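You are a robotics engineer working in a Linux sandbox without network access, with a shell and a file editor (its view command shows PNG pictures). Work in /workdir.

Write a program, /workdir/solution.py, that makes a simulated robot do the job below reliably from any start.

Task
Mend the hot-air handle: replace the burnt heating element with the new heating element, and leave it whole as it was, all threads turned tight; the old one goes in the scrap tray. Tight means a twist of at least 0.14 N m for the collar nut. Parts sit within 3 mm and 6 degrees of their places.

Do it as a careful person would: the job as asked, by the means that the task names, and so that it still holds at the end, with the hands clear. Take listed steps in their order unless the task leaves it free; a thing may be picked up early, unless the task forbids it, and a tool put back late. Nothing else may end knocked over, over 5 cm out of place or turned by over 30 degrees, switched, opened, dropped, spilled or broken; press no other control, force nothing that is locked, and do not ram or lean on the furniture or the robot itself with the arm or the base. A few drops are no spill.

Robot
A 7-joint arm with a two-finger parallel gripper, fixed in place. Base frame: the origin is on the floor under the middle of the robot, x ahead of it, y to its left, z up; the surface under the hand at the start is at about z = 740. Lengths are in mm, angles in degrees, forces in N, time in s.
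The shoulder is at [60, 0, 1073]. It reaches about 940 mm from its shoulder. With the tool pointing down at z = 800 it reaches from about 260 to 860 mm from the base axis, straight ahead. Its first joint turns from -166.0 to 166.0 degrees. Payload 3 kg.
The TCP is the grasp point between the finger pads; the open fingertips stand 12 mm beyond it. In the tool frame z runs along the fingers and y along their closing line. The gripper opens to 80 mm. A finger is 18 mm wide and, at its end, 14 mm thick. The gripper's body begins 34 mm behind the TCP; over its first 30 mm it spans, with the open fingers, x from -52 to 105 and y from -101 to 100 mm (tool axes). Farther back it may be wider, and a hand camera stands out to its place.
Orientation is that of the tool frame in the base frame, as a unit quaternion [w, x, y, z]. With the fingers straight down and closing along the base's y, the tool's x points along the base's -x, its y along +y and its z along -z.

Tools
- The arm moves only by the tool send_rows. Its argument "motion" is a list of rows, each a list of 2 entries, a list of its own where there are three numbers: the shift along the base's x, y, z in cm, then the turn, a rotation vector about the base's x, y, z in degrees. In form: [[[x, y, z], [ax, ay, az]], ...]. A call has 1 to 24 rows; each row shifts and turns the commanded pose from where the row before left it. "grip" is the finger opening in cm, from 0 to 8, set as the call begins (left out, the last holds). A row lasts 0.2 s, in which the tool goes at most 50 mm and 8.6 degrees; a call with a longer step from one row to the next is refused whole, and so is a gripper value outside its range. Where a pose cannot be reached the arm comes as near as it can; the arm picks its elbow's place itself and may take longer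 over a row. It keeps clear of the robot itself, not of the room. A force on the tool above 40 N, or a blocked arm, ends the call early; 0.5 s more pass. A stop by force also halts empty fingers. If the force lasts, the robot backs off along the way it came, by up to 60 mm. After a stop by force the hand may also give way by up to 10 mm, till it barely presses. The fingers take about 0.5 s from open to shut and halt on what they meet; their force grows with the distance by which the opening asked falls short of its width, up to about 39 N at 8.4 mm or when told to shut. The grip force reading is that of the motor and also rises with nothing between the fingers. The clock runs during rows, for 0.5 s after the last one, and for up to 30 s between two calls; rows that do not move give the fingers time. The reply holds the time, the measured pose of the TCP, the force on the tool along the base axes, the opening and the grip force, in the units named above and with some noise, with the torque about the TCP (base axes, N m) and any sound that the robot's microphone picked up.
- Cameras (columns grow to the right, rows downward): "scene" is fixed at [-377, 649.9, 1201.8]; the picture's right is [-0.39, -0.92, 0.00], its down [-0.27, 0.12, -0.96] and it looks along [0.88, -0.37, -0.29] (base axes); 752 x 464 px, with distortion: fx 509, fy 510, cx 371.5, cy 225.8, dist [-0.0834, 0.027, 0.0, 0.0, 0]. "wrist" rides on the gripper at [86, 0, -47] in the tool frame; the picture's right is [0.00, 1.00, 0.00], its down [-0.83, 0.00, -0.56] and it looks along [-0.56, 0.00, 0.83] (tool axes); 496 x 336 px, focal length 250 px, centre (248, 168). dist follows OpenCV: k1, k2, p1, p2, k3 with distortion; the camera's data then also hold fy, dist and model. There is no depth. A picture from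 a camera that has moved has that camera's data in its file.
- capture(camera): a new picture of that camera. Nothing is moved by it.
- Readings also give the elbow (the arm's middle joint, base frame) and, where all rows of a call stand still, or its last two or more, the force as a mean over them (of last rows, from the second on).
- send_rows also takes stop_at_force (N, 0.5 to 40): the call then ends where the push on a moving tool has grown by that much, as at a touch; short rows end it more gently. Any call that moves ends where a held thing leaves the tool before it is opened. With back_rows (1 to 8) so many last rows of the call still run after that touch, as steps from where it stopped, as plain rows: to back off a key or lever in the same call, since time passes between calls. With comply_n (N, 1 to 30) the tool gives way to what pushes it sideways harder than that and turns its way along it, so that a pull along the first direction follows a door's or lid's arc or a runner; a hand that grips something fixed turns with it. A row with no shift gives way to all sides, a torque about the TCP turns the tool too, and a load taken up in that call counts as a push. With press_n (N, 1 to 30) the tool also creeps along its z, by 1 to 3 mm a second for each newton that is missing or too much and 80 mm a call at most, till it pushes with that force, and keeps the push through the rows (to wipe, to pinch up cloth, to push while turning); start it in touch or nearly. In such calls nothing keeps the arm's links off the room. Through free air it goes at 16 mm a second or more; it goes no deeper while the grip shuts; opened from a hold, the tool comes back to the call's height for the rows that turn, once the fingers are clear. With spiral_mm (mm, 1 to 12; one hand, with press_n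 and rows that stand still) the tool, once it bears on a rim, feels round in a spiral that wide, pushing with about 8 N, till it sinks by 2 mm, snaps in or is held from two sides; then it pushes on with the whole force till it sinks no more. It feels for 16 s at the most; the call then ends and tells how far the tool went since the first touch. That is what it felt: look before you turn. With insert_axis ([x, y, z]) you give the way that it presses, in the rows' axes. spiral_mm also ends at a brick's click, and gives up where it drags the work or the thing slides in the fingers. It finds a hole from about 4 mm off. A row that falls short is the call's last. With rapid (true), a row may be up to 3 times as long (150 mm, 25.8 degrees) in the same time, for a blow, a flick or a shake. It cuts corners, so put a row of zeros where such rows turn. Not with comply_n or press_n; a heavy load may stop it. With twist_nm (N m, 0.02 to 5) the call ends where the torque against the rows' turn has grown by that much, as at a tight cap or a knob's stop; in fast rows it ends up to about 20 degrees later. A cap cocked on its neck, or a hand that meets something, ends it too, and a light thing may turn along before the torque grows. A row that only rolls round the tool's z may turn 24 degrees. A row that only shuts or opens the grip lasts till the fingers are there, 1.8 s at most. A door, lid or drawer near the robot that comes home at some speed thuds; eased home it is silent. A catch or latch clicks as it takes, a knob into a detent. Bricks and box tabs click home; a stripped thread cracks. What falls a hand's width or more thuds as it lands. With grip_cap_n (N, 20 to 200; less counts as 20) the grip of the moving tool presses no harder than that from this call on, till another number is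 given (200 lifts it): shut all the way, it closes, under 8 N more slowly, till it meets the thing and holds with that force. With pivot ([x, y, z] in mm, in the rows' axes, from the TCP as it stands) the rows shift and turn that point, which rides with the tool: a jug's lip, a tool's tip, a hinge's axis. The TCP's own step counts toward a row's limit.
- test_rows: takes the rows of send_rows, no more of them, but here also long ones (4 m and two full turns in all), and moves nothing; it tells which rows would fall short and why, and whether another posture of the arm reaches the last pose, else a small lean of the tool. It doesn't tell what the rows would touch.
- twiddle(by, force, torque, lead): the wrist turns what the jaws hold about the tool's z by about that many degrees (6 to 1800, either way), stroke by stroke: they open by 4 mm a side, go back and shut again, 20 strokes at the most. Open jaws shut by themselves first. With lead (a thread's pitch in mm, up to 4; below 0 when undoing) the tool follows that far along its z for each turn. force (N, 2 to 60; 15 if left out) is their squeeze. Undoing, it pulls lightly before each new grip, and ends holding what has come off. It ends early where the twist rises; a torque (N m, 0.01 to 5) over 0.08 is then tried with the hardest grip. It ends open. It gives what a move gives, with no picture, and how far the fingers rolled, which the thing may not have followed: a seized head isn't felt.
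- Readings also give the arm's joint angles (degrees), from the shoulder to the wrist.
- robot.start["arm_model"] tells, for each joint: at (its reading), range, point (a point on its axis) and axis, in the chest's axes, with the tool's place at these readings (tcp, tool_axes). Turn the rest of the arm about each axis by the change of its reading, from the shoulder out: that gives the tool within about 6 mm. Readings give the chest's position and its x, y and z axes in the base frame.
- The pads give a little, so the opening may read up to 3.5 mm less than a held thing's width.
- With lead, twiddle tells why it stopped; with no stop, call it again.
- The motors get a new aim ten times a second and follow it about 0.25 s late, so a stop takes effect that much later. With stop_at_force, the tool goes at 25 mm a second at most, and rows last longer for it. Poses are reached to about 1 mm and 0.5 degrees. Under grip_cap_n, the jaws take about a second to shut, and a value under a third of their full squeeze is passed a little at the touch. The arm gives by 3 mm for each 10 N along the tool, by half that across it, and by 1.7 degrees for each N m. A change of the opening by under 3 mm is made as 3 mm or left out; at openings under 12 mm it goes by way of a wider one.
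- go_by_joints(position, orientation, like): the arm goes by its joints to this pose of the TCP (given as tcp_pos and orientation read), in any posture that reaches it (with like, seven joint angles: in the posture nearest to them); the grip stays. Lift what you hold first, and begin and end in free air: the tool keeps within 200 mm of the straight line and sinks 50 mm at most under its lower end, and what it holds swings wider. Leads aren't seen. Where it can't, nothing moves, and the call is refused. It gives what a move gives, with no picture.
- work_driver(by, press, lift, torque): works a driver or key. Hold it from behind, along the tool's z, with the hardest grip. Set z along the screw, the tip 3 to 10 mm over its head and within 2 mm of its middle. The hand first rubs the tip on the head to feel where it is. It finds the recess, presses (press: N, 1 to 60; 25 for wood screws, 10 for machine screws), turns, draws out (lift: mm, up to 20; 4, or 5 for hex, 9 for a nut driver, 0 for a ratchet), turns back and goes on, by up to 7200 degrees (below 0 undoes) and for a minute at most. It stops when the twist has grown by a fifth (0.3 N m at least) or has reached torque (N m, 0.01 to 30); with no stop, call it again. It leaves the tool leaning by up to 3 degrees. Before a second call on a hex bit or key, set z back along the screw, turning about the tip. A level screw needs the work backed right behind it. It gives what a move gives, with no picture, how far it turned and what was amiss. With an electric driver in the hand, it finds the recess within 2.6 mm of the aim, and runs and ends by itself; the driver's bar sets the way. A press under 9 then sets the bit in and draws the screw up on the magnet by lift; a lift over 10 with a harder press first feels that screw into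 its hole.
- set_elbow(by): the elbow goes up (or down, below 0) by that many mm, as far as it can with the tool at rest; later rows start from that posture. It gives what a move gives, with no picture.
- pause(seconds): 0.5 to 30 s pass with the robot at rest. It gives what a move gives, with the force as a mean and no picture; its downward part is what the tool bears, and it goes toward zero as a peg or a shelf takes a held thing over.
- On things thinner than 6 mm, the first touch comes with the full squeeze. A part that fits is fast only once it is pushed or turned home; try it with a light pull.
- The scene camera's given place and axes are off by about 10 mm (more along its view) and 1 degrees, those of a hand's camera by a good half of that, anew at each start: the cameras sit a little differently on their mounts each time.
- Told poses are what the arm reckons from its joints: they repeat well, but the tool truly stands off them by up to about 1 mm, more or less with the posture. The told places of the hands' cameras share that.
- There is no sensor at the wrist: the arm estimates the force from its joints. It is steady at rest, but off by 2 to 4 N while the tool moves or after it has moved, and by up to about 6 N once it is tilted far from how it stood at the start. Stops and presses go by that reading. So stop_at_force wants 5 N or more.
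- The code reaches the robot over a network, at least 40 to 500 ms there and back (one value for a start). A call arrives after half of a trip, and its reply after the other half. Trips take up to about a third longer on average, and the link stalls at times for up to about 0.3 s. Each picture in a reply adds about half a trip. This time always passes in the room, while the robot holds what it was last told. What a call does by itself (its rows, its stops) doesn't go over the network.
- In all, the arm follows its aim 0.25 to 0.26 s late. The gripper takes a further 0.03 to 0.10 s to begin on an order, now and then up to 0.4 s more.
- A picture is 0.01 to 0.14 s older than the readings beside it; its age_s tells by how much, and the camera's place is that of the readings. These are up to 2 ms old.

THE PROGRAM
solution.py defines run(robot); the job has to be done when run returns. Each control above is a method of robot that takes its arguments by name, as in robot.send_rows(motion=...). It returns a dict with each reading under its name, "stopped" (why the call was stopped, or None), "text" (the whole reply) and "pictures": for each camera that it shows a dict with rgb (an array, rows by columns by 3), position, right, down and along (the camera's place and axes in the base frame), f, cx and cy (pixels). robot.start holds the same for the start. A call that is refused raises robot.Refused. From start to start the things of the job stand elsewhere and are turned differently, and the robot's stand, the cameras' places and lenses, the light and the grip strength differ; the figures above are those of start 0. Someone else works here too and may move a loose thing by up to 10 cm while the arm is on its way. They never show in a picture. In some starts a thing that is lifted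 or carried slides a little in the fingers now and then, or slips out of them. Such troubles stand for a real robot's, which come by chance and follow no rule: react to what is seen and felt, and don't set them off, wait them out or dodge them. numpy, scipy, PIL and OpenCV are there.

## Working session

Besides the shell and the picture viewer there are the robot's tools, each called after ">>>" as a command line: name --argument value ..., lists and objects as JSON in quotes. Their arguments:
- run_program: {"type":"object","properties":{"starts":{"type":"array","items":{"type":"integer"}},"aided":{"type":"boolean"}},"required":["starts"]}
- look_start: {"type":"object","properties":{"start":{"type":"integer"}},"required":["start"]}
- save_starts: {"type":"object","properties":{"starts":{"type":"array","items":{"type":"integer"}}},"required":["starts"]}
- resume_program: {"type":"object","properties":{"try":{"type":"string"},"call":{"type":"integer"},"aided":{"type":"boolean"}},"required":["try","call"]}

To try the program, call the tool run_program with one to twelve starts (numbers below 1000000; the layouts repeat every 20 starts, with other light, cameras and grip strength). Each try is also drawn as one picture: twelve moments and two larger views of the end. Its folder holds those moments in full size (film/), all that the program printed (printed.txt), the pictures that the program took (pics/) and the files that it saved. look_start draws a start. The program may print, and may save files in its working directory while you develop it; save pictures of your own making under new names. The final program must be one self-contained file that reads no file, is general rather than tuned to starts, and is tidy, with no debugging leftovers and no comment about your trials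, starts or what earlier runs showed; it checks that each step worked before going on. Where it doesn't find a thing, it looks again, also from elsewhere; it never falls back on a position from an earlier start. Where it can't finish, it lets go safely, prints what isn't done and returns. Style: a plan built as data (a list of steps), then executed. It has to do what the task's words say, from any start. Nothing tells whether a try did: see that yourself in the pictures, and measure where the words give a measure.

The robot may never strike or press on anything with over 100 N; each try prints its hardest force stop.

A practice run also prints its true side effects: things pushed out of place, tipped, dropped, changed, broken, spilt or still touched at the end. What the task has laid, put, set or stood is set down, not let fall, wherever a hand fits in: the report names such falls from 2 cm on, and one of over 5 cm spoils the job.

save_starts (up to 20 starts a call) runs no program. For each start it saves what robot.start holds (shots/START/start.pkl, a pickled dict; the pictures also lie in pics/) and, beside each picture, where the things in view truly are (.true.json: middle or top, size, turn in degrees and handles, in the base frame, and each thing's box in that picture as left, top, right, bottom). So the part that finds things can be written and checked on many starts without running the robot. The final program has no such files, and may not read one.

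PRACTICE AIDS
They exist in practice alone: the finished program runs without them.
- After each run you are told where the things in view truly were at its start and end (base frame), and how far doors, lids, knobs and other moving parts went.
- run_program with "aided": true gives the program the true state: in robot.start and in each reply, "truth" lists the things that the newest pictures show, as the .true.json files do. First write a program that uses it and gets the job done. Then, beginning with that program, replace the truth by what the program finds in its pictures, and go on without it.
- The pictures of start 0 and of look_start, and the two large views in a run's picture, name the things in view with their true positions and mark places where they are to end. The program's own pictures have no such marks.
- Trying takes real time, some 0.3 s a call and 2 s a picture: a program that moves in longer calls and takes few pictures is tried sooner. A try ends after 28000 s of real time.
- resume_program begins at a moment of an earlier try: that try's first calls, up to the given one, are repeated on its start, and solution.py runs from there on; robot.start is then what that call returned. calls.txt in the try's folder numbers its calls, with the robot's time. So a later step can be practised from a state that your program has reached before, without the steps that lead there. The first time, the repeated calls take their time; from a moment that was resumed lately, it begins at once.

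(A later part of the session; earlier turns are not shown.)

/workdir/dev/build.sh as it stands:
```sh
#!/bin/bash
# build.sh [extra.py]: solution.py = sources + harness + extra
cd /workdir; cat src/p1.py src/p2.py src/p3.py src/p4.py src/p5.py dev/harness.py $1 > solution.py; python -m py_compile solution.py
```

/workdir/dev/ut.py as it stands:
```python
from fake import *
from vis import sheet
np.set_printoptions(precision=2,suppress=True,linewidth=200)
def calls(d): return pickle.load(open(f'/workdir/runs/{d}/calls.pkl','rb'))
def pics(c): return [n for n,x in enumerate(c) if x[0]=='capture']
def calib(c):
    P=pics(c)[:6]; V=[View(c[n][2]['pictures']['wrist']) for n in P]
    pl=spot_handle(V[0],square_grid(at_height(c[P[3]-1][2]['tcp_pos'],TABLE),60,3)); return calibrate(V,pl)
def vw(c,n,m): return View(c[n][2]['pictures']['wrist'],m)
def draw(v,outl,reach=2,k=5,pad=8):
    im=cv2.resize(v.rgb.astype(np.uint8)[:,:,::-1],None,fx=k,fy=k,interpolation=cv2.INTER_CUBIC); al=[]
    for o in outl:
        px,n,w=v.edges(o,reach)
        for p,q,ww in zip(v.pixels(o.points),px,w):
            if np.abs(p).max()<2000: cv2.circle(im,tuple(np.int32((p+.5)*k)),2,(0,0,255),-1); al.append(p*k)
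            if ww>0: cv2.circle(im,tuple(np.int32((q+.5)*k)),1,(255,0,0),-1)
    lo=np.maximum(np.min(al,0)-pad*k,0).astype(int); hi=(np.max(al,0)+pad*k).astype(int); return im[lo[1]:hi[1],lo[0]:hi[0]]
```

```bash
cd /workdir && cp solution.py dev/final_a.py && md5sum solution.py
```

```text
8c058dde6ded5b6a8cd435c13ea0a17d  solution.py
```

>>> run_program --starts '[92,93,94,95,96,97,98,99,100,101,102,103]'

```text
start 92: the program ran to its end; ended at 758 s after 383 calls; force stops 0; side effects: none; picture: runs/039_start92/film.png
truly, at the start (base frame, mm): steel barrel middle [327.0, 496.0, 896.0], turned -45.0 degrees; new heating element middle [247.0, 447.0, 747.0], turned -143.0 degrees; collar nut middle [327.0, 496.0, 856.0], turned -45.0 degrees; scrap top [440.0, 466.0, 744.0], turned -39.0 degrees
truly, at the end (base frame, mm): steel barrel middle [327.0, 496.0, 896.0], turned 45.0 degrees; collar nut middle [327.0, 496.0, 856.0], turned 66.0 degrees; burnt heating element middle [434.0, 463.0, 752.0], turned -40.0 degrees; scrap top [440.0, 466.0, 744.0], turned -39.0 degrees; scrap tray middle [440.0, 466.0, 754.0], turned -39.0 degrees; open smartphone middle [512.0, 328.0, 754.0], turned -45.0 degrees; parts mat middle [309.0, 625.0, 752.0], turned -36.0 degrees; leaflet middle [566.0, 676.0, 873.0], turned -42.0 degrees; red silicone pad middle [575.0, 391.0, 753.0], turned -45.0 degrees; parts mat middle [486.0, 302.0, 745.0], turned -45.0 degrees; new screen middle [449.0, 265.0, 752.0], turned -45.0 degrees; washer middle [346.0, 252.0, 752.0], turned -45.0 degrees; washer middle [376.0, 222.0, 752.0], turned -45.0 degrees; washer middle [406.0, 192.0, 752.0], turned -45.0 degrees; washer middle [436.0, 163.0,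 752.0], turned -45.0 degrees
The handle is mended.

start 93: the program ran to its end; ended at 1194 s after 609 calls; force stops 0; side effects: none; picture: runs/039_start93/film.png
truly, at the start (base frame, mm): steel barrel middle [362.0, 603.0, 896.0], turned -45.0 degrees; new heating element middle [444.0, 763.0, 747.0], turned -167.0 degrees; collar nut middle [362.0, 603.0, 856.0], turned -45.0 degrees; scrap top [474.0, 603.0, 744.0], turned -18.0 degrees
truly, at the end (base frame, mm): steel barrel middle [362.0, 602.0, 896.0], turned -46.0 degrees; collar nut middle [362.0, 603.0, 856.0], turned 4.0 degrees; burnt heating element middle [465.0, 594.0, 752.0], turned -169.0 degrees; scrap top [475.0, 603.0, 744.0], turned -18.0 degrees; scrap tray middle [475.0, 603.0, 754.0], turned -18.0 degrees; parts mat middle [311.0, 700.0, 752.0], turned -38.0 degrees; open smartphone middle [547.0, 434.0, 754.0], turned -45.0 degrees; new screen middle [484.0, 371.0, 752.0], turned -45.0 degrees; washer middle [382.0, 358.0, 752.0], turned -45.0 degrees; parts mat middle [521.0, 408.0, 745.0], turned -45.0 degrees; red silicone pad middle [610.0, 497.0, 753.0], turned -45.0 degrees; leaflet middle [609.0, 795.0, 873.0], turned -44.0 degrees
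Trouble: the new element is not where it was seen.
Trouble: the sleeve sticks on its way down.
The handle is mended.

start 94: the program ran to its end; ended at 712 s after 391 calls; force stops 0; side effects: none; picture: runs/039_start94/film.png
truly, at the start (base frame, mm): steel barrel middle [326.0, 567.0, 896.0], turned -45.0 degrees; new heating element middle [249.0, 538.0, 747.0], turned -98.0 degrees; collar nut middle [326.0, 567.0, 856.0], turned -45.0 degrees; scrap top [444.0, 530.0, 744.0], turned -45.0 degrees
truly, at the end (base frame, mm): steel barrel middle [326.0, 567.0, 896.0], turned -45.0 degrees; collar nut middle [326.0, 567.0, 856.0], turned -27.0 degrees; burnt heating element middle [438.0, 528.0, 752.0], turned -76.0 degrees; scrap top [444.0, 530.0, 744.0], turned -45.0 degrees; scrap tray middle [444.0, 530.0, 754.0], turned -45.0 degrees; parts mat middle [349.0, 676.0, 752.0], turned -33.0 degrees; leaflet middle [561.0, 744.0, 873.0], turned -48.0 degrees; open smartphone middle [512.0, 399.0, 754.0], turned -45.0 degrees; red silicone pad middle [575.0, 462.0, 753.0], turned -45.0 degrees; parts mat middle [486.0, 373.0, 745.0], turned -45.0 degrees; new screen middle [449.0, 336.0, 752.0], turned -45.0 degrees; washer middle [346.0, 323.0, 752.0], turned -45.0 degrees; washer middle [376.0, 293.0, 752.0], turned -45.0 degrees; washer middle [406.0, 263.0, 752.0], turned -45.0 degrees; washer middle [435.0, 234.0, 752.0], turned -45.0 degrees
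The handle is mended.

start 95: the program ran to its end; ended at 808 s after 431 calls; force stops 0; side effects: none; picture: runs/039_start95/film.png
truly, at the start (base frame, mm): steel barrel middle [170.0, -482.0, 896.0], turned 180.0 degrees; new heating element middle [166.0, -595.0, 747.0], turned -52.0 degrees; collar nut middle [170.0, -482.0, 856.0], turned 180.0 degrees; scrap top [75.0, -553.0, 744.0], turned 176.0 degrees; scrap tray middle [75.0, -553.0, 754.0], turned 176.0 degrees; leaflet middle [125.0, -756.0, 873.0], turned 180.0 degrees; open smartphone middle [-80.0, -494.0, 754.0], turned 180.0 degrees; red silicone pad middle [-80.0, -583.0, 753.0], turned 180.0 degrees; parts mat middle [-80.0, -457.0, 745.0], turned 180.0 degrees; new screen middle [-80.0, -405.0, 752.0], turned 180.0 degrees; parts mat middle [291.0, -549.0, 752.0], turned 174.0 degrees; washer middle [-17.0, -323.0, 752.0], turned 180.0 degrees; washer middle [-59.0, -323.0, 752.0], turned 180.0 degrees
truly, at the end (base frame, mm): steel barrel middle [170.0, -482.0, 896.0], turned 179.0 degrees; collar nut middle [170.0, -482.0, 856.0], turned -156.0 degrees; burnt heating element middle [76.0, -548.0, 752.0], turned 175.0 degrees; scrap top [75.0, -553.0, 744.0], turned 176.0 degrees; scrap tray middle [75.0, -553.0, 754.0], turned 176.0 degrees; leaflet middle [125.0, -756.0, 873.0], turned 180.0 degrees; open smartphone middle [-80.0, -494.0, 754.0], turned 180.0 degrees; parts mat middle [291.0, -549.0, 752.0], turned 174.0 degrees; parts mat middle [-80.0, -457.0, 745.0], turned 180.0 degrees; new screen middle [-80.0, -405.0, 752.0], turned 180.0 degrees; red silicone pad middle [-80.0, -583.0, 753.0], turned 180.0 degrees; washer middle [-17.0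, -323.0, 752.0], turned 180.0 degrees; washer middle [-59.0, -323.0, 752.0], turned 180.0 degrees; washer middle [-101.0, -323.0, 752.0], turned 180.0 degrees; washer middle [-143.0, -323.0, 752.0], turned 180.0 degrees
The handle is mended.

start 96: the program ran to its end; ended at 806 s after 392 calls; force stops 0; side effects: none; picture: runs/039_start96/film.png
truly, at the start (base frame, mm): steel barrel middle [532.0, 170.0, 896.0], turned -90.0 degrees; new heating element middle [598.0, 247.0, 747.0], turned 94.0 degrees; collar nut middle [532.0, 170.0, 856.0], turned -90.0 degrees; scrap top [607.0, 64.0, 744.0], turned -91.0 degrees
truly, at the end (base frame, mm): steel barrel middle [532.0, 170.0, 896.0], turned -90.0 degrees; collar nut middle [532.0, 170.0, 856.0], turned -74.0 degrees; burnt heating element middle [583.0, 67.0, 752.0], turned -119.0 degrees; scrap top [607.0, 64.0, 744.0], turned -91.0 degrees; scrap tray middle [607.0, 64.0, 754.0], turned -91.0 degrees; leaflet middle [784.0, 140.0, 873.0], turned -90.0 degrees; open smartphone middle [544.0, -80.0, 754.0], turned -90.0 degrees; parts mat middle [603.0, 288.0, 752.0], turned -88.0 degrees; red silicone pad middle [633.0, -80.0, 753.0], turned -90.0 degrees; parts mat middle [507.0, -80.0, 745.0], turned -90.0 degrees; new screen middle [455.0, -80.0, 752.0], turned -90.0 degrees; washer middle [373.0, -17.0, 752.0], turned -90.0 degrees
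The handle is mended.

start 97: the program ran to its end; ended at 931 s after 487 calls; force stops 0; side effects: none; picture: runs/039_start97/film.png
truly, at the start (base frame, mm): steel barrel middle [362.0, 602.0, 896.0], turned -45.0 degrees; new heating element middle [421.0, 663.0, 747.0], turned -33.0 degrees; collar nut middle [362.0, 602.0, 856.0], turned -45.0 degrees; scrap top [499.0, 589.0, 744.0], turned -45.0 degrees
truly, at the end (base frame, mm): steel barrel middle [362.0, 603.0, 896.0], turned -45.0 degrees; collar nut middle [362.0, 602.0, 856.0], turned 3.0 degrees; burnt heating element middle [513.0, 604.0, 752.0], turned 75.0 degrees; scrap top [499.0, 590.0, 744.0], turned -45.0 degrees; scrap tray middle [499.0, 590.0, 754.0], turned -45.0 degrees; open smartphone middle [547.0, 434.0, 754.0], turned -45.0 degrees; leaflet middle [588.0, 777.0, 873.0], turned -47.0 degrees; parts mat middle [379.0, 750.0, 752.0], turned -71.0 degrees; new screen middle [484.0, 371.0, 752.0], turned -45.0 degrees; washer middle [382.0, 358.0, 752.0], turned -45.0 degrees; parts mat middle [521.0, 408.0, 745.0], turned -45.0 degrees; red silicone pad middle [610.0, 497.0, 753.0], turned -45.0 degrees; washer middle [412.0, 328.0, 752.0], turned -45.0 degrees; washer middle [441.0, 298.0, 752.0], turned -45.0 degrees; washer middle [471.0, 269.0, 752.0], turned -45.0 degrees
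The handle is mended.

start 98: the program ran to its end; ended at 912 s after 466 calls; force stops 0; side effects: none; picture: runs/039_start98/film.png
truly, at the start (base frame, mm): steel barrel middle [362.0, 532.0, 896.0], turned -45.0 degrees; new heating element middle [296.0, 425.0, 747.0], turned -156.0 degrees; collar nut middle [362.0, 532.0, 856.0], turned -45.0 degrees; scrap top [500.0, 554.0, 744.0], turned -11.0 degrees; washer middle [382.0, 287.0, 752.0], turned -45.0 degrees; washer middle [412.0, 257.0, 752.0], turned -45.0 degrees; new screen middle [484.0, 301.0, 752.0], turned -45.0 degrees; washer middle [441.0, 228.0, 752.0], turned -45.0 degrees; washer middle [471.0, 198.0, 752.0], turned -45.0 degrees; parts mat middle [521.0, 337.0, 745.0], turned -45.0 degrees; open smartphone middle [547.0, 363.0, 754.0], turned -45.0 degrees; end fence middle [536.0, 174.0, 750.0], turned 135.0 degrees; scrap tray middle [500.0, 554.0, 754.0], turned -11.0 degrees
truly, at the end (base frame, mm): steel barrel middle [362.0, 532.0, 896.0], turned -161.0 degrees; collar nut middle [362.0, 532.0, 856.0], turned -141.0 degrees; burnt heating element middle [495.0, 547.0, 752.0], turned 18.0 degrees; scrap top [500.0, 554.0, 744.0], turned -11.0 degrees; scrap tray middle [500.0, 554.0, 754.0], turned -11.0 degrees; open smartphone middle [547.0, 363.0, 754.0], turned -45.0 degrees; parts mat middle [386.0, 690.0, 752.0], turned -54.0 degrees; leaflet middle [608.0, 718.0, 873.0], turned -46.0 degrees; parts mat middle [521.0, 337.0, 745.0], turned -45.0 degrees; red silicone pad middle [610.0, 426.0, 753.0], turned -45.0 degrees; new screen middle [484.0, 301.0, 752.0], turned -45.0 degrees; washer middle [382.0, 287.0, 752.0], turned -45.0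 degrees; washer middle [412.0, 257.0, 752.0], turned -45.0 degrees; washer middle [441.0, 228.0, 752.0], turned -45.0 degrees; washer middle [471.0, 198.0, 752.0], turned -45.0 degrees
Trouble: no free way was found.
Trouble in getting clear: no free way was found.
Trouble in getting clear: no free way was found.
Trouble in getting clear: no free way was found.
Trouble: a place is out of the arm's reach.
Trouble: the barrel was not between the fingers.
The handle is mended.

start 99: the program ran to its end; ended at 991 s after 498 calls; force stops 0; side effects: none; picture: runs/039_start99/film.png
truly, at the start (base frame, mm): steel barrel middle [362.0, 532.0, 896.0], turned -45.0 degrees; new heating element middle [329.0, 741.0, 747.0], turned 162.0 degrees; collar nut middle [362.0, 532.0, 856.0], turned -45.0 degrees; scrap top [487.0, 514.0, 744.0], turned -40.0 degrees
truly, at the end (base frame, mm): steel barrel middle [362.0, 531.0, 896.0], turned -46.0 degrees; collar nut middle [362.0, 532.0, 856.0], turned -25.0 degrees; burnt heating element middle [480.0, 512.0, 752.0], turned -73.0 degrees; scrap top [487.0, 514.0, 744.0], turned -40.0 degrees; scrap tray middle [487.0, 514.0, 754.0], turned -40.0 degrees; leaflet middle [587.0, 694.0, 873.0], turned -45.0 degrees; parts mat middle [365.0, 652.0, 752.0], turned -16.0 degrees; open smartphone middle [547.0, 364.0, 754.0], turned -45.0 degrees; parts mat middle [521.0, 337.0, 745.0], turned -45.0 degrees; red silicone pad middle [610.0, 427.0, 753.0], turned -45.0 degrees; new screen middle [484.0, 301.0, 752.0], turned -45.0 degrees; washer middle [382.0, 287.0, 752.0], turned -45.0 degrees; washer middle [411.0, 258.0, 752.0], turned -45.0 degrees
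Trouble: no free way was found.
Trouble in getting clear: no free way was found.
Trouble in getting clear: no free way was found.
Trouble in getting clear: no free way was found.
Trouble: a place is out of the arm's reach.
Trouble: the sleeve was not between the fingers.
The handle is mended.

start 100: the program ran to its end; ended at 771 s after 421 calls; force stops 0; side effects: none; picture: runs/039_start100/film.png
truly, at the start (base frame, mm): steel barrel middle [327.0, 426.0, 896.0], turned -45.0 degrees; new heating element middle [223.0, 422.0, 747.0], turned 5.0 degrees; collar nut middle [327.0, 426.0, 856.0], turned -45.0 degrees; scrap top [454.0, 408.0, 744.0], turned -48.0 degrees
truly, at the end (base frame, mm): steel barrel middle [327.0, 425.0, 896.0], turned -45.0 degrees; collar nut middle [327.0, 426.0, 856.0], turned -25.0 degrees; burnt heating element middle [452.0, 406.0, 752.0], turned -48.0 degrees; scrap top [454.0, 408.0, 744.0], turned -48.0 degrees; scrap tray middle [454.0, 408.0, 754.0], turned -48.0 degrees; leaflet middle [552.0, 586.0, 873.0], turned -44.0 degrees; parts mat middle [365.0, 554.0, 752.0], turned -39.0 degrees; open smartphone middle [512.0, 258.0, 754.0], turned -45.0 degrees; new screen middle [449.0, 195.0, 752.0], turned -45.0 degrees; parts mat middle [486.0, 231.0, 745.0], turned -45.0 degrees; washer middle [346.0, 181.0, 752.0], turned -45.0 degrees; red silicone pad middle [575.0, 321.0, 753.0], turned -45.0 degrees
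Trouble: a place is out of the arm's reach.
The handle is mended.

start 101: the program ran to its end; ended at 868 s after 421 calls; force stops 0; side effects: none; picture: runs/039_start101/film.png
truly, at the start (base frame, mm): steel barrel middle [256.0, 496.0, 896.0], turned -45.0 degrees; new heating element middle [206.0, 676.0, 747.0], turned -149.0 degrees; collar nut middle [256.0, 496.0, 856.0], turned -45.0 degrees; scrap top [370.0, 464.0, 744.0], turned -41.0 degrees; new screen middle [378.0, 265.0, 752.0], turned -45.0 degrees; washer middle [335.0, 192.0, 752.0], turned -45.0 degrees; washer middle [305.0, 222.0, 752.0], turned -45.0 degrees; washer middle [365.0, 163.0, 752.0], turned -45.0 degrees; open smartphone middle [441.0, 328.0, 754.0], turned -45.0 degrees; washer middle [276.0, 252.0, 752.0], turned -45.0 degrees; parts mat middle [415.0, 302.0, 745.0], turned -45.0 degrees; end fence middle [430.0, 139.0, 750.0], turned 135.0 degrees
truly, at the end (base frame, mm): 
Trouble: the new element is no longer where it was.
Trouble: the sleeve has slipped out of the fingers.
Trouble: the sleeve has slipped out of the fingers.
Trouble: there is no room for the hand.
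Trouble: there is no room for the hand.
Trouble: there is no room for the hand.
Trouble: there is no room for the hand.
Trouble: there is no room for the hand.
Trouble: there is no room for the hand.
Stopped. Not done: put the sleeve back; put the barrel back; make sure that the element has stayed home; screw the collar nut tight; take the hand clear.

start 102: the program ran to its end; ended at 884 s after 451 calls; force stops 0; side effects: none; picture: runs/039_start102/film.png
truly, at the start (base frame, mm): steel barrel middle [256.0, 567.0, 896.0], turned -45.0 degrees; new heating element middle [314.0, 636.0, 747.0], turned 89.0 degrees; collar nut middle [256.0, 567.0, 856.0], turned -45.0 degrees; scrap top [382.0, 548.0, 744.0], turned -47.0 degrees; washer middle [276.0, 322.0, 752.0], turned -45.0 degrees; washer middle [305.0, 293.0, 752.0], turned -45.0 degrees; new screen middle [378.0, 336.0, 752.0], turned -45.0 degrees; washer middle [335.0, 263.0, 752.0], turned -45.0 degrees; washer middle [365.0, 233.0, 752.0], turned -45.0 degrees; open smartphone middle [441.0, 399.0, 754.0], turned -45.0 degrees; parts mat middle [415.0, 373.0, 745.0], turned -45.0 degrees; end fence middle [430.0, 210.0, 750.0], turned 135.0 degrees
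truly, at the end (base frame, mm): steel barrel middle [256.0, 567.0, 896.0], turned -44.0 degrees; collar nut middle [256.0, 567.0, 856.0], turned -25.0 degrees; burnt heating element middle [376.0, 544.0, 752.0], turned -47.0 degrees; scrap top [382.0, 548.0, 744.0], turned -47.0 degrees; scrap tray middle [382.0, 548.0, 754.0], turned -47.0 degrees; open smartphone middle [441.0, 399.0, 754.0], turned -45.0 degrees; red silicone pad middle [504.0, 462.0, 753.0], turned -45.0 degrees; parts mat middle [415.0, 373.0, 745.0], turned -45.0 degrees; leaflet middle [514.0, 763.0, 873.0], turned -44.0 degrees; new screen middle [378.0, 336.0, 752.0], turned -45.0 degrees; washer middle [276.0, 322.0, 752.0], turned -45.0 degrees; parts mat middle [297.0, 752.0, 752.0], turned -72.0 degrees; washer middle [305.0, 293.0, 752.0], turned -45.0 degrees; washer middle [335.0, 263.0, 752.0], turned -45.0 degrees; washer middle [365.0, 233.0, 752.0], turned -45.0 degrees
Trouble: the new element is no longer where it was.
The handle is mended.

start 103: the program ran to its end; ended at 805 s after 397 calls; force stops 0; side effects: none; picture: runs/039_start103/film.png
truly, at the start (base frame, mm): steel barrel middle [256.0, 496.0, 896.0], turned -45.0 degrees; new heating element middle [277.0, 635.0, 747.0], turned 138.0 degrees; collar nut middle [256.0, 496.0, 856.0], turned -45.0 degrees; scrap top [368.0, 467.0, 744.0], turned -36.0 degrees
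truly, at the end (base frame, mm): steel barrel middle [256.0, 497.0, 896.0], turned -45.0 degrees; collar nut middle [256.0, 496.0, 856.0], turned -26.0 degrees; burnt heating element middle [366.0, 469.0, 752.0], turned -36.0 degrees; scrap top [368.0, 467.0, 744.0], turned -36.0 degrees; scrap tray middle [368.0, 467.0, 754.0], turned -36.0 degrees; leaflet middle [486.0, 667.0, 873.0], turned -42.0 degrees; open smartphone middle [441.0, 328.0, 754.0], turned -45.0 degrees; parts mat middle [192.0, 597.0, 752.0], turned -32.0 degrees; red silicone pad middle [504.0, 391.0, 753.0], turned -45.0 degrees; parts mat middle [415.0, 302.0, 745.0], turned -45.0 degrees; new screen middle [378.0, 265.0, 752.0], turned -45.0 degrees; washer middle [276.0, 252.0, 752.0], turned -45.0 degrees; washer middle [305.0, 222.0, 752.0], turned -45.0 degrees
The handle is mended.
```

View /workdir/runs/039_start101/film.png

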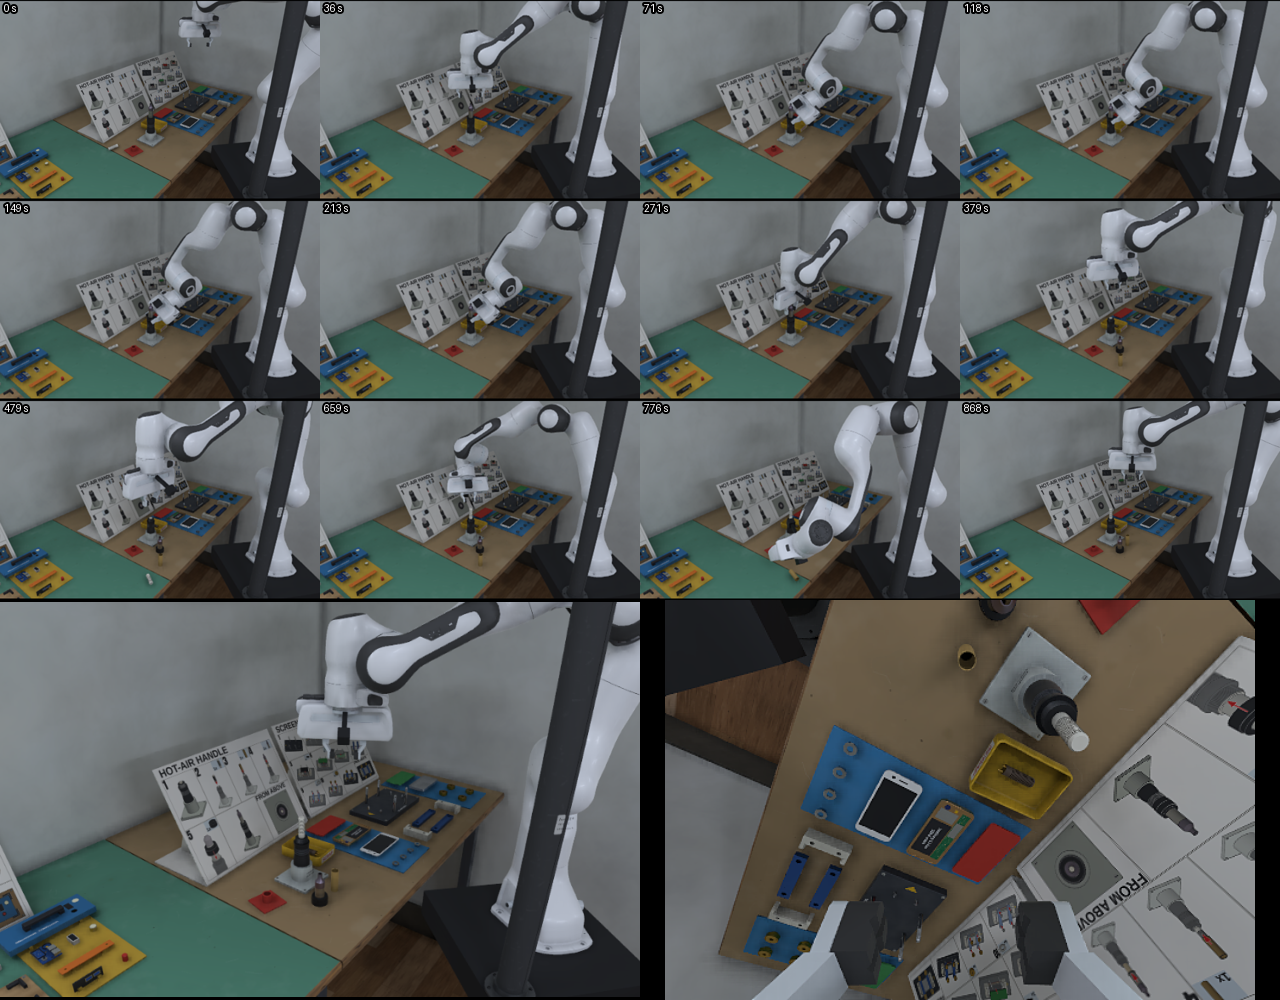

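```bash
cd /workdir && ls runs/039_start98 && ls runs/039_start98/pics | wc -l && ls runs/039_start98/pics | tail -4 && sed -n '1,4p;200,204p' runs/039_start98/calls.txt | cut -c1-300; cat dev/rep.py; cat dev/sh.py
```

```text
calls.txt
film
film.png
pics
printed.txt
solution.py
114
413_wrist.json
413_wrist.png
429_wrist.json
429_wrist.png
1 3.8 s send_rows
2 5.2 s pause
3 5.4 s capture
4 7.7 s send_rows
200 383.3 s send_rows
201 385.5 s send_rows
202 387.1 s send_rows
203 390.5 s send_rows
204 393.1 s send_rows
"""offline replay of a try's calls through the current sources: rep.py TRY [N]"""
import sys,pickle,os
d='/workdir/runs/'+sys.argv[1]
src=''.join(open(f'/workdir/src/p{i}.py').read() for i in (1,2,3,4,5))
open('/tmp/all.py','w').write(src); exec(compile(src,'/tmp/all.py','exec'))
np.set_printoptions(precision=2,suppress=True,linewidth=200)
class End(Exception): pass
class Rep:
    class Refused(Exception): pass
    def __init__(s,n=None): s.c=pickle.load(open(d+'/calls.pkl','rb'))[:n]; s.start=s.c[0][2]; s.n=0
    def __getattr__(s,name):
        def f(**k):
            s.n+=1
            if s.n>=len(s.c): raise End
            assert s.c[s.n][0]==name,(s.n,name,s.c[s.n][0]); return s.c[s.n][2]
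        return f
_J=Job.__init__
def J(s,r): _J(s,r); globals()['job']=s
Job.__init__=J
def go(n=None):
    global R; R=Rep(n)
    try: run(R)
    except End: pass
if __name__=='__main__':
    go(int(sys.argv[2])+1 if len(sys.argv)>2 and sys.argv[2].isdigit() else None)
    if sys.argv[-1].endswith('.py'): exec(open(sys.argv[-1]).read())
# sh.py TRY cols scale crop n...
from ut import *
c=calls(sys.argv[1]); cols=int(sys.argv[2]); k=float(sys.argv[3]); x0,y0,x1,y1=map(int,sys.argv[4].split(',')) if ',' in sys.argv[4] else (0,0,2000,2000)
ims=[]
for n in map(int,sys.argv[5:]):
    im=list(c[n][2]['pictures'].values())[0]['rgb'][y0:y1,x0:x1,::-1]
    if 'wrist' in c[n][2]['pictures']: im=im[::-1,::-1]
    im=cv2.resize(im,None,fx=k,fy=k,interpolation=cv2.INTER_CUBIC); cv2.putText(im,str(n),(3,14),0,.5,(0,0,255),1); ims.append(im)
sheet(ims,'/workdir/dev/m0.png',cols,1600)
```

```bash
cd /workdir && bash dev/build.sh && echo built
```

```text
built
```

>>> run_program --starts '[98,99,100,101,102,93]'

```text
start 98: the program ran to its end; ended at 931 s after 475 calls; force stops 0; side effects: none; picture: runs/040_start98/film.png
truly, at the start (base frame, mm): steel barrel middle [362.0, 532.0, 896.0], turned -45.0 degrees; new heating element middle [296.0, 425.0, 747.0], turned -156.0 degrees; collar nut middle [362.0, 532.0, 856.0], turned -45.0 degrees; scrap top [500.0, 554.0, 744.0], turned -11.0 degrees; washer middle [382.0, 287.0, 752.0], turned -45.0 degrees; washer middle [412.0, 257.0, 752.0], turned -45.0 degrees; new screen middle [484.0, 301.0, 752.0], turned -45.0 degrees; washer middle [441.0, 228.0, 752.0], turned -45.0 degrees; washer middle [471.0, 198.0, 752.0], turned -45.0 degrees; parts mat middle [521.0, 337.0, 745.0], turned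 -45.0 degrees; open smartphone middle [547.0, 363.0, 754.0], turned -45.0 degrees; end fence middle [536.0, 174.0, 750.0], turned 135.0 degrees; scrap tray middle [500.0, 554.0, 754.0], turned -11.0 degrees
truly, at the end (base frame, mm): steel barrel middle [362.0, 531.0, 896.0], turned -161.0 degrees; collar nut middle [362.0, 532.0, 856.0], turned -145.0 degrees; burnt heating element middle [496.0, 546.0, 752.0], turned 17.0 degrees; scrap top [500.0, 554.0, 744.0], turned -11.0 degrees; scrap tray middle [500.0, 554.0, 754.0], turned -11.0 degrees; open smartphone middle [547.0, 363.0, 754.0], turned -45.0 degrees; parts mat middle [386.0, 690.0, 752.0], turned -54.0 degrees; leaflet middle [608.0, 718.0, 873.0], turned -46.0 degrees; red silicone pad middle [610.0, 426.0, 753.0], turned -45.0 degrees; parts mat middle [521.0, 337.0, 745.0], turned -45.0 degrees; new screen middle [484.0, 301.0, 752.0], turned -45.0 degrees; washer middle [382.0, 287.0, 752.0], turned -45.0 degrees; washer middle [412.0, 257.0, 752.0], turned -45.0 degrees; washer middle [441.0, 228.0, 752.0], turned -45.0 degrees; washer middle [471.0, 198.0, 752.0], turned -45.0 degrees
Trouble: no free way was found.
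Trouble in getting clear: no free way was found.
Trouble in getting clear: no free way was found.
Trouble in getting clear: no free way was found.
Trouble: a place is out of the arm's reach.
Trouble: the barrel was not between the fingers.
The handle is mended.

start 99: the program ran to its end; ended at 783 s after 378 calls; force stops 0; side effects: none; picture: runs/040_start99/film.png
truly, at the start (base frame, mm): steel barrel middle [362.0, 532.0, 896.0], turned -45.0 degrees; new heating element middle [329.0, 741.0, 747.0], turned 162.0 degrees; collar nut middle [362.0, 532.0, 856.0], turned -45.0 degrees; scrap top [487.0, 514.0, 744.0], turned -40.0 degrees
truly, at the end (base frame, mm): steel barrel middle [362.0, 532.0, 896.0], turned -45.0 degrees; collar nut middle [362.0, 532.0, 856.0], turned -30.0 degrees; burnt heating element middle [475.0, 500.0, 752.0], turned -70.0 degrees; scrap top [487.0, 514.0, 744.0], turned -40.0 degrees; scrap tray middle [487.0, 514.0, 754.0], turned -40.0 degrees; leaflet middle [587.0, 694.0, 873.0], turned -45.0 degrees; parts mat middle [365.0, 652.0, 752.0], turned -16.0 degrees; open smartphone middle [547.0, 364.0, 754.0], turned -45.0 degrees; parts mat middle [521.0, 337.0, 745.0], turned -45.0 degrees; red silicone pad middle [610.0, 427.0, 753.0], turned -45.0 degrees; new screen middle [484.0, 301.0, 752.0], turned -45.0 degrees; washer middle [382.0, 287.0, 752.0], turned -45.0 degrees; washer middle [411.0, 258.0, 752.0], turned -45.0 degrees
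The handle is mended.

start 100: the program ran to its end; ended at 889 s after 511 calls; force stops 0; side effects: none; picture: runs/040_start100/film.png
truly, at the start (base frame, mm): steel barrel middle [327.0, 426.0, 896.0], turned -45.0 degrees; new heating element middle [223.0, 422.0, 747.0], turned 5.0 degrees; collar nut middle [327.0, 426.0, 856.0], turned -45.0 degrees; scrap top [454.0, 408.0, 744.0], turned -48.0 degrees
truly, at the end (base frame, mm): steel barrel middle [326.0, 426.0, 896.0], turned -45.0 degrees; collar nut middle [327.0, 426.0, 856.0], turned -27.0 degrees; burnt heating element middle [453.0, 407.0, 752.0], turned -47.0 degrees; scrap top [454.0, 408.0, 744.0], turned -48.0 degrees; scrap tray middle [454.0, 408.0, 754.0], turned -48.0 degrees; leaflet middle [552.0, 586.0, 873.0], turned -44.0 degrees; parts mat middle [365.0, 554.0, 752.0], turned -39.0 degrees; open smartphone middle [512.0, 258.0, 754.0], turned -45.0 degrees; new screen middle [449.0, 195.0, 752.0], turned -45.0 degrees; parts mat middle [486.0, 231.0, 745.0], turned -45.0 degrees; washer middle [346.0, 181.0, 752.0], turned -45.0 degrees; red silicone pad middle [575.0, 321.0, 753.0], turned -45.0 degrees
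Trouble: the new element does not sit well in the fingers.
The handle is mended.

start 101: the program ran to its end; ended at 825 s after 386 calls; force stops 0; side effects: none; picture: runs/040_start101/film.png
truly, at the start (base frame, mm): steel barrel middle [256.0, 496.0, 896.0], turned -45.0 degrees; new heating element middle [206.0, 676.0, 747.0], turned -149.0 degrees; collar nut middle [256.0, 496.0, 856.0], turned -45.0 degrees; scrap top [370.0, 464.0, 744.0], turned -41.0 degrees; new screen middle [378.0, 265.0, 752.0], turned -45.0 degrees; washer middle [335.0, 192.0, 752.0], turned -45.0 degrees; washer middle [305.0, 222.0, 752.0], turned -45.0 degrees; washer middle [365.0, 163.0, 752.0], turned -45.0 degrees; open smartphone middle [441.0, 328.0, 754.0], turned -45.0 degrees; washer middle [276.0, 252.0, 752.0], turned -45.0 degrees; parts mat middle [415.0, 302.0, 745.0], turned -45.0 degrees; end fence middle [430.0, 139.0, 750.0], turned 135.0 degrees
truly, at the end (base frame, mm): steel barrel middle [256.0, 497.0, 896.0], turned -46.0 degrees; collar nut middle [256.0, 496.0, 856.0], turned -25.0 degrees; burnt heating element middle [363.0, 458.0, 752.0], turned -41.0 degrees; scrap top [370.0, 464.0, 744.0], turned -41.0 degrees; scrap tray middle [370.0, 464.0, 754.0], turned -41.0 degrees; leaflet middle [469.0, 652.0, 873.0], turned -43.0 degrees; open smartphone middle [441.0, 328.0, 754.0], turned -45.0 degrees; parts mat middle [172.0, 586.0, 752.0], turned -57.0 degrees; red silicone pad middle [504.0, 391.0, 753.0], turned -45.0 degrees; parts mat middle [415.0, 302.0, 745.0], turned -45.0 degrees; new screen middle [378.0, 265.0, 752.0], turned -45.0 degrees; washer middle [276.0, 252.0, 752.0], turned -45.0 degrees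; washer middle [305.0, 222.0, 752.0], turned -45.0 degrees; washer middle [335.0, 192.0, 752.0], turned -45.0 degrees; washer middle [365.0, 163.0, 752.0], turned -45.0 degrees
The handle is mended.

start 102: the program ran to its end; ended at 764 s after 385 calls; force stops 0; side effects: none; picture: runs/040_start102/film.png
truly, at the start (base frame, mm): steel barrel middle [256.0, 567.0, 896.0], turned -45.0 degrees; new heating element middle [314.0, 636.0, 747.0], turned 89.0 degrees; collar nut middle [256.0, 567.0, 856.0], turned -45.0 degrees; scrap top [382.0, 548.0, 744.0], turned -47.0 degrees; washer middle [276.0, 322.0, 752.0], turned -45.0 degrees; washer middle [305.0, 293.0, 752.0], turned -45.0 degrees; new screen middle [378.0, 336.0, 752.0], turned -45.0 degrees; washer middle [335.0, 263.0, 752.0], turned -45.0 degrees; washer middle [365.0, 233.0, 752.0], turned -45.0 degrees; open smartphone middle [441.0, 399.0, 754.0], turned -45.0 degrees; parts mat middle [415.0, 373.0, 745.0], turned -45.0 degrees; end fence middle [430.0, 210.0, 750.0], turned 135.0 degrees
truly, at the end (base frame, mm): steel barrel middle [256.0, 567.0, 896.0], turned -45.0 degrees; collar nut middle [256.0, 567.0, 856.0], turned -27.0 degrees; burnt heating element middle [376.0, 544.0, 752.0], turned -47.0 degrees; scrap top [382.0, 548.0, 744.0], turned -47.0 degrees; scrap tray middle [382.0, 548.0, 754.0], turned -47.0 degrees; open smartphone middle [441.0, 399.0, 754.0], turned -45.0 degrees; red silicone pad middle [504.0, 462.0, 753.0], turned -45.0 degrees; leaflet middle [514.0, 763.0, 873.0], turned -44.0 degrees; parts mat middle [415.0, 373.0, 745.0], turned -45.0 degrees; new screen middle [378.0, 336.0, 752.0], turned -45.0 degrees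; parts mat middle [297.0, 752.0, 752.0], turned -72.0 degrees; washer middle [276.0, 322.0, 752.0], turned -45.0 degrees; washer middle [305.0, 293.0, 752.0], turned -45.0 degrees; washer middle [335.0, 263.0, 752.0], turned -45.0 degrees; washer middle [365.0, 233.0, 752.0], turned -45.0 degrees
The handle is mended.

start 93: the program ran to its end; ended at 1017 s after 533 calls; force stops 0; side effects: none; picture: runs/040_start93/film.png
truly, at the start (base frame, mm): steel barrel middle [362.0, 603.0, 896.0], turned -45.0 degrees; new heating element middle [444.0, 763.0, 747.0], turned -167.0 degrees; collar nut middle [362.0, 603.0, 856.0], turned -45.0 degrees; scrap top [474.0, 603.0, 744.0], turned -18.0 degrees
truly, at the end (base frame, mm): steel barrel middle [361.0, 603.0, 896.0], turned -45.0 degrees; collar nut middle [362.0, 603.0, 856.0], turned 2.0 degrees; burnt heating element middle [467.0, 593.0, 752.0], turned -168.0 degrees; scrap top [475.0, 603.0, 744.0], turned -18.0 degrees; scrap tray middle [475.0, 603.0, 754.0], turned -18.0 degrees; parts mat middle [311.0, 700.0, 752.0], turned -38.0 degrees; open smartphone middle [547.0, 434.0, 754.0], turned -45.0 degrees; new screen middle [484.0, 371.0, 752.0], turned -45.0 degrees; washer middle [382.0, 358.0, 752.0], turned -45.0 degrees; parts mat middle [521.0, 408.0, 745.0], turned -45.0 degrees; red silicone pad middle [610.0, 497.0, 753.0], turned -45.0 degrees; leaflet middle [609.0, 795.0, 873.0], turned -44.0 degrees
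Trouble: the new element was not between the fingers.
The handle is mended.
```

```bash
cd /workdir && grep -n -B7 -A14 "## Trouble: no free way" runs/040_start98/log.txt | cut -c1-200; echo; grep -B3 -A3 "not between" runs/040_start98/log.txt | cut -c1-200;  grep "## found" runs/040_start98/log.txt
```

```text
126-126 t247.2 open<hover<take_off<fetch<set_aside<carry_out {'grip': 4.2} p[361.6, 531.5, 954.0] F[0.8, 0.0, -1.1] Tz0.11 w41.4 q[ 51  18   9 112  -3  49  18]  
127-127 t250.2 slide<descend<take<take_off<fetch<set_aside {'stop_at_force': 10} p[361.8, 531.9, 903.7] F[-1.3, 1.7, 1.8] Tz0.17 w41.4 q[ 51  23   9 113  -5  43  18]  
128-128 t251.8 close<grip<take<take_off<fetch<set_aside {'grip': 0, 'grip_cap_n': 20} p[361.8, 531.9, 903.9] F[-1.3, 1.7, 1.8] Tz0.19 w22.0 q[ 51  23   9 113  -5  43  18]  
129-129 t254.0 slide<take_off<fetch<set_aside<carry_out {'stop_at_force': 32} p[362.0, 531.6, 915.5] F[0.4, -0.3, -1.6] Tz0.01 w22.0 q[ 51  22   9 113  -4  44  18]  
130-130 t256.4 slide<go<rise<take_off<fetch<set_aside {} p[361.1, 531.4, 977.9] F[-1.4, 0.7, -3.0] Tz0.0 w22.0 q[ 50  16  10 111  -3  52  17]  
131-131 t258.1 slide<go<<genexpr><withdraw<travel<set_down {} p[361.4, 531.5, 1070.3] F[0.0, 0.6, -1.7] Tz0.01 w22.0 q[ 50  11  11 104  -2  64  17]  
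132-132 t260.2 change_posture<travel<set_down<park<set_aside<carry_out {} p[290.8, 616.4, 1070.4] F[0.5, 0.4, -0.6] Tz0.02 w22.0 q[66 19  3 92 -1 68 64]  
133:## Trouble: no free way was found.
134-133 t261.5 change_posture<travel<set_down<park<get_clear<carry_out {} p[290.7, 616.5, 1070.2] F[0.5, 1.2, -1.2] Tz0.0 w22.0 q[66 19  3 92 -1 68 65]  
135-## Trouble in getting clear: no free way was found.
136-134 t262.6 change_posture<travel<set_down<park<get_clear<carry_out {} p[290.7, 616.5, 1070.2] F[0.5, 1.2, -1.1] Tz-0.02 w22.0 q[66 19  3 92 -1 68 65]  
137-## Trouble in getting clear: no free way was found.
138-135 t263.8 change_posture<travel<set_down<park<get_clear<carry_out {} p[290.6, 616.5, 1070.2] F[0.5, 1.3, -1.2] Tz0.0 w22.0 q[66 19  3 92 -1 68 65]  
139-## Trouble in getting clear: no free way was found.
140-136 t266.5 slide<go<travel<survey_view<survey<look_for {} p[307.3, 436.3, 1069.6] F[0.1, 1.5, -2.1] Tz0.11 w22.0 q[ 57  -7   2 127   0  59   0]  
141-137 t267.8 look<survey_view<survey<look_for<fetch<set_aside {'seconds': 0.5} p[307.4, 436.3, 1070.1] F[0.0, 1.6, -1.7] Tz0.09 w22.0 q[ 57  -7   2 127   0  60   0]  
142-138 PIC look<survey_view<survey<look_for<fetch<set_aside []
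143-139 t270.3 slide<go<travel<survey_view<survey<look_for {} p[159.3, 519.9, 1069.6] F[0.7, -0.6, -0.6] Tz0.05 w22.0 q[ 64  -3  14 122   0  60  18]  
144-140 t271.6 look<survey_view<survey<look_for<fetch<set_aside {'seconds': 0.5} p[159.6, 519.8, 1069.6] F[0.6, -0.7, -0.6] Tz0.05 w22.0 q[ 64  -3  14 122   0  60  18]  
145-141 PIC look<survey_view<survey<look_for<fetch<set_aside []
146-142 t274.6 slide<go<travel<survey_view<survey<look_for {} p[237.3, 556.6, 1049.4] F[0.1, -2.1, -0.5] Tz0.06 w22.0 q[ 61   7  11 112  -1  60  68]  
147-143 t276.0 look<survey_view<survey<look_for<fetch<set_aside {'seconds': 0.5} p[237.2, 556.6, 1049.6] F[0.2, -2.1, -0.5] Tz0.05 w22.0 q[ 61   7  11 112  -1  60  68]  

169 t325.8 slide<descend<take<take_off<fetch<set_aside {'stop_at_force': 10} p[362.0, 532.1, 904.2] F[-0.2, 0.7, -0.6] Tz0.11 w42.2 q[ 58  23   1 113  -1  44  16]  
170 t327.4 close<grip<take<take_off<fetch<set_aside {'grip': 0, 'grip_cap_n': 20} p[362.0, 532.1, 904.4] F[-0.2, 0.6, -0.5] Tz0.09 w18.2 q[ 58  23   1 113  -1  44  16]  
171 t328.6 open<grip<take<take_off<fetch<set_aside {'grip': 3.8} p[362.0, 532.1, 904.4] F[-0.2, 0.5, -0.6] Tz0.09 w38.0 q[ 58  23   1 113  -1  44  16]  
## Trouble: the barrel was not between the fingers.
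172 t331.9 slide<get_clear<carry_out {'stop_at_force': 25} p[361.6, 531.8, 964.2] F[1.2, 0.1, -2.1] Tz0.06 w38.0 q[ 57  17   2 111   0  50  16]  
173 t333.8 slide<go<<genexpr><withdraw<get_clear<carry_out {} p[362.3, 531.7, 1070.5] F[-0.4, -1.0, -0.5] Tz0.03 w38.0 q[ 57  11   3 104   0  64  15]  
174 t335.5 slide<go<travel<survey_view<survey<look_for {} p[246.4, 470.0, 1069.8] F[0.4, -0.2, -0.5] Tz0.13 w38.0 q[ 59  -7   8 127   1  59   6]  
## found barrel [359.9 539.5 950. ] [  0. -90.   0.] 0.27 [20 19 19]
## found barrel [290.6 617.5 778. ] [  0. -90.   0.] 0.68 [56 56 56]
```

```bash
cd /workdir && grep -E "^##" runs/040_start100/log.txt | sed -n '8,34p' | cut -c1-140; echo; grep -B6 -E "not between" runs/040_start93/log.txt | cut -c1-190; grep -E "^## (lying|grip|found)" runs/040_start93/log.txt | cut -c1-140
```

```text
## holes 89.99470439560032 1.0
## lying [223.  417.  747.1  95.    0.6  -5. ] 2.84 0.83 0.12
## grip [220.8 441.3 756.4  95.  -45. ] 27.0 15.0 0.0 lay [172.5 400.3 756.8  46.  -45. ]
## touch [-1.   0.5 18.1]
## lying [154.  383.8 748.   46.2   0.8   0. ] 3.91 0.81 0.33
## lying [155.  382.8 747.7  46.4  -0.3  -5. ] 4.96 0.83 0.3
## stereo [155.  382.8 747.6  46.7  -0.4  -6.4] 0.8970588235294118
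## lying [145.3 391.9 748.1  46.4  -0.5  80. ] 4.02 0.89 0.29
## stereo [145.3 391.9 748.1  46.6  -0.5  72. ] 0.8161764705882353
## lying [151.4 386.1 747.5  46.3  -0.1 -40. ] 4.56 0.84 0.39
## stereo [151.3 386.1 747.4  46.7  -0.6 -41.2] 0.8602941176470589
## held [152.1 386.  747.4  46.6  -0.6 -45.2] 0.5952380952380952
## Trouble: the new element does not sit well in the fingers.
## touch [ 0.3 -0.1 -0.4]
## found new element [148.  389.4 749.2] [46.   4.2  0. ] 0.89 [29 11 11]
## lying [149.1 388.5 748.1  46.9  -0.6 -65. ] 2.54 0.83 0.37
## lying [149.8 387.3 747.6  47.   -0.2 -70. ] 4.37 0.85 0.36
## stereo [149.8 387.3 747.5  47.2  -0.6 -67.5] 0.8235294117647058
## lying [150.7 386.6 748.4  47.1  -0.8 -60. ] 3.52 0.97 0.32
## stereo [150.7 386.6 748.4  47.2  -0.7 -57.4] 0.8897058823529411
## held [151.8 386.1 748.4  47.   -0.7 -61.9] 0.6666666666666666
## socket [ -0.3  -0.2 120.5] 0.7674594141524551 1.0 [332.8 424.1 888.2 163.1  44.3]
## held again [152.3 386.7 748.4  46.7  -0.7 -62.6] 0.7738095238095238
## miss [ 0.3 -0.4 -0.3] [-0. -0.  0.] [ 0.3  0.5 -0.1]
## miss [-0.6 -0.5 -0.3] [-0.   0.2  0. ] [-0.6 -0.2  0.1]
## miss [ 0.2  0.4 -0. ] [-0.   0.2  0. ] [ 0.1  0.7 -0.4]
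## miss [-0.4 -0.7 -0.2] [-0.2 -0.   0. ] [-0.4 -0.1 -0.5]

262 t481.7 slide<go<travel<hover<lift_lying<relay {} p[446.0, 748.7, 808.9] F[-0.9, 0.1, 0.7] Tz-0.11 w25.2 q[ 54  73  16  44 -15  48  -9]  
263 t482.9 open<hover<lift_lying<relay<ready_element<fit_new_element {'grip': np.float64(4.174957712021108)} p[445.9, 748.8, 809.1] F[-0.6, 0.0, 0.8] Tz-0.1 w42.2 q[ 54  73  16  44 -15  48  
264 t486.0 slide<descend<take<lift_lying<relay<ready_element {'stop_at_force': 10} p[445.8, 748.6, 759.6] F[0.4, -0.8, 0.2] Tz0.0 w42.2 q[ 56  83  16  34 -14  49 -10]  
265 t488.7 close<grip<take<lift_lying<relay<ready_element {'grip': 0, 'grip_cap_n': 20} p[446.9, 750.7, 767.1] F[-0.6, 0.0, 2.1] Tz-0.04 w0.0 q[ 56  82  16  34 -14  49 -10] stopped in row 1:
266 t489.7 close<grip<take<lift_lying<relay<ready_element {'grip': 0, 'grip_cap_n': 20} p[446.9, 750.7, 767.0] F[-0.6, 0.0, 2.4] Tz-0.04 w0.0 q[ 56  82  16  34 -14  49 -10]  
267 t491.0 open<grip<take<lift_lying<relay<ready_element {'grip': 3.1} p[447.1, 750.7, 766.0] F[-2.0, -0.2, 0.3] Tz-0.18 w31.1 q[ 56  82  16  33 -14  49 -10]  
## Trouble: the new element was not between the fingers.
## lying [443.1 766.5 747.8 283.3  -0.2   5. ] 4.17 0.85 0.16
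## grip [445.8 748.9 759.7 435.3  15. ] 41.74957712021108 15.0 -28.0 lay [210.2 613.  759.4 167.9  15. ]
## found new element [455.  784.8 748.4] [78.3 -2.2  0. ] 0.60 [41 13 12]
## lying [452.9 775.2 747.7 256.4  -0.3   0. ] 5.14 0.82 0.22
## grip [448.6 757.5 756.5 436.4  20. ] 27.0 15.0 0.0 lay [205.9 604.6 756.4 137.9  20. ]
## lying [192.6 616.3 747.6 -41.8  -0.3   5. ] 5.19 0.97 0.23
## lying [192.7 616.4 748.2 -42.   -0.3  -5. ] 4.69 1.0 0.48
## lying [196.7 620.7 747.7 -42.   -0.2 -45. ] 4.49 0.99 0.4
```

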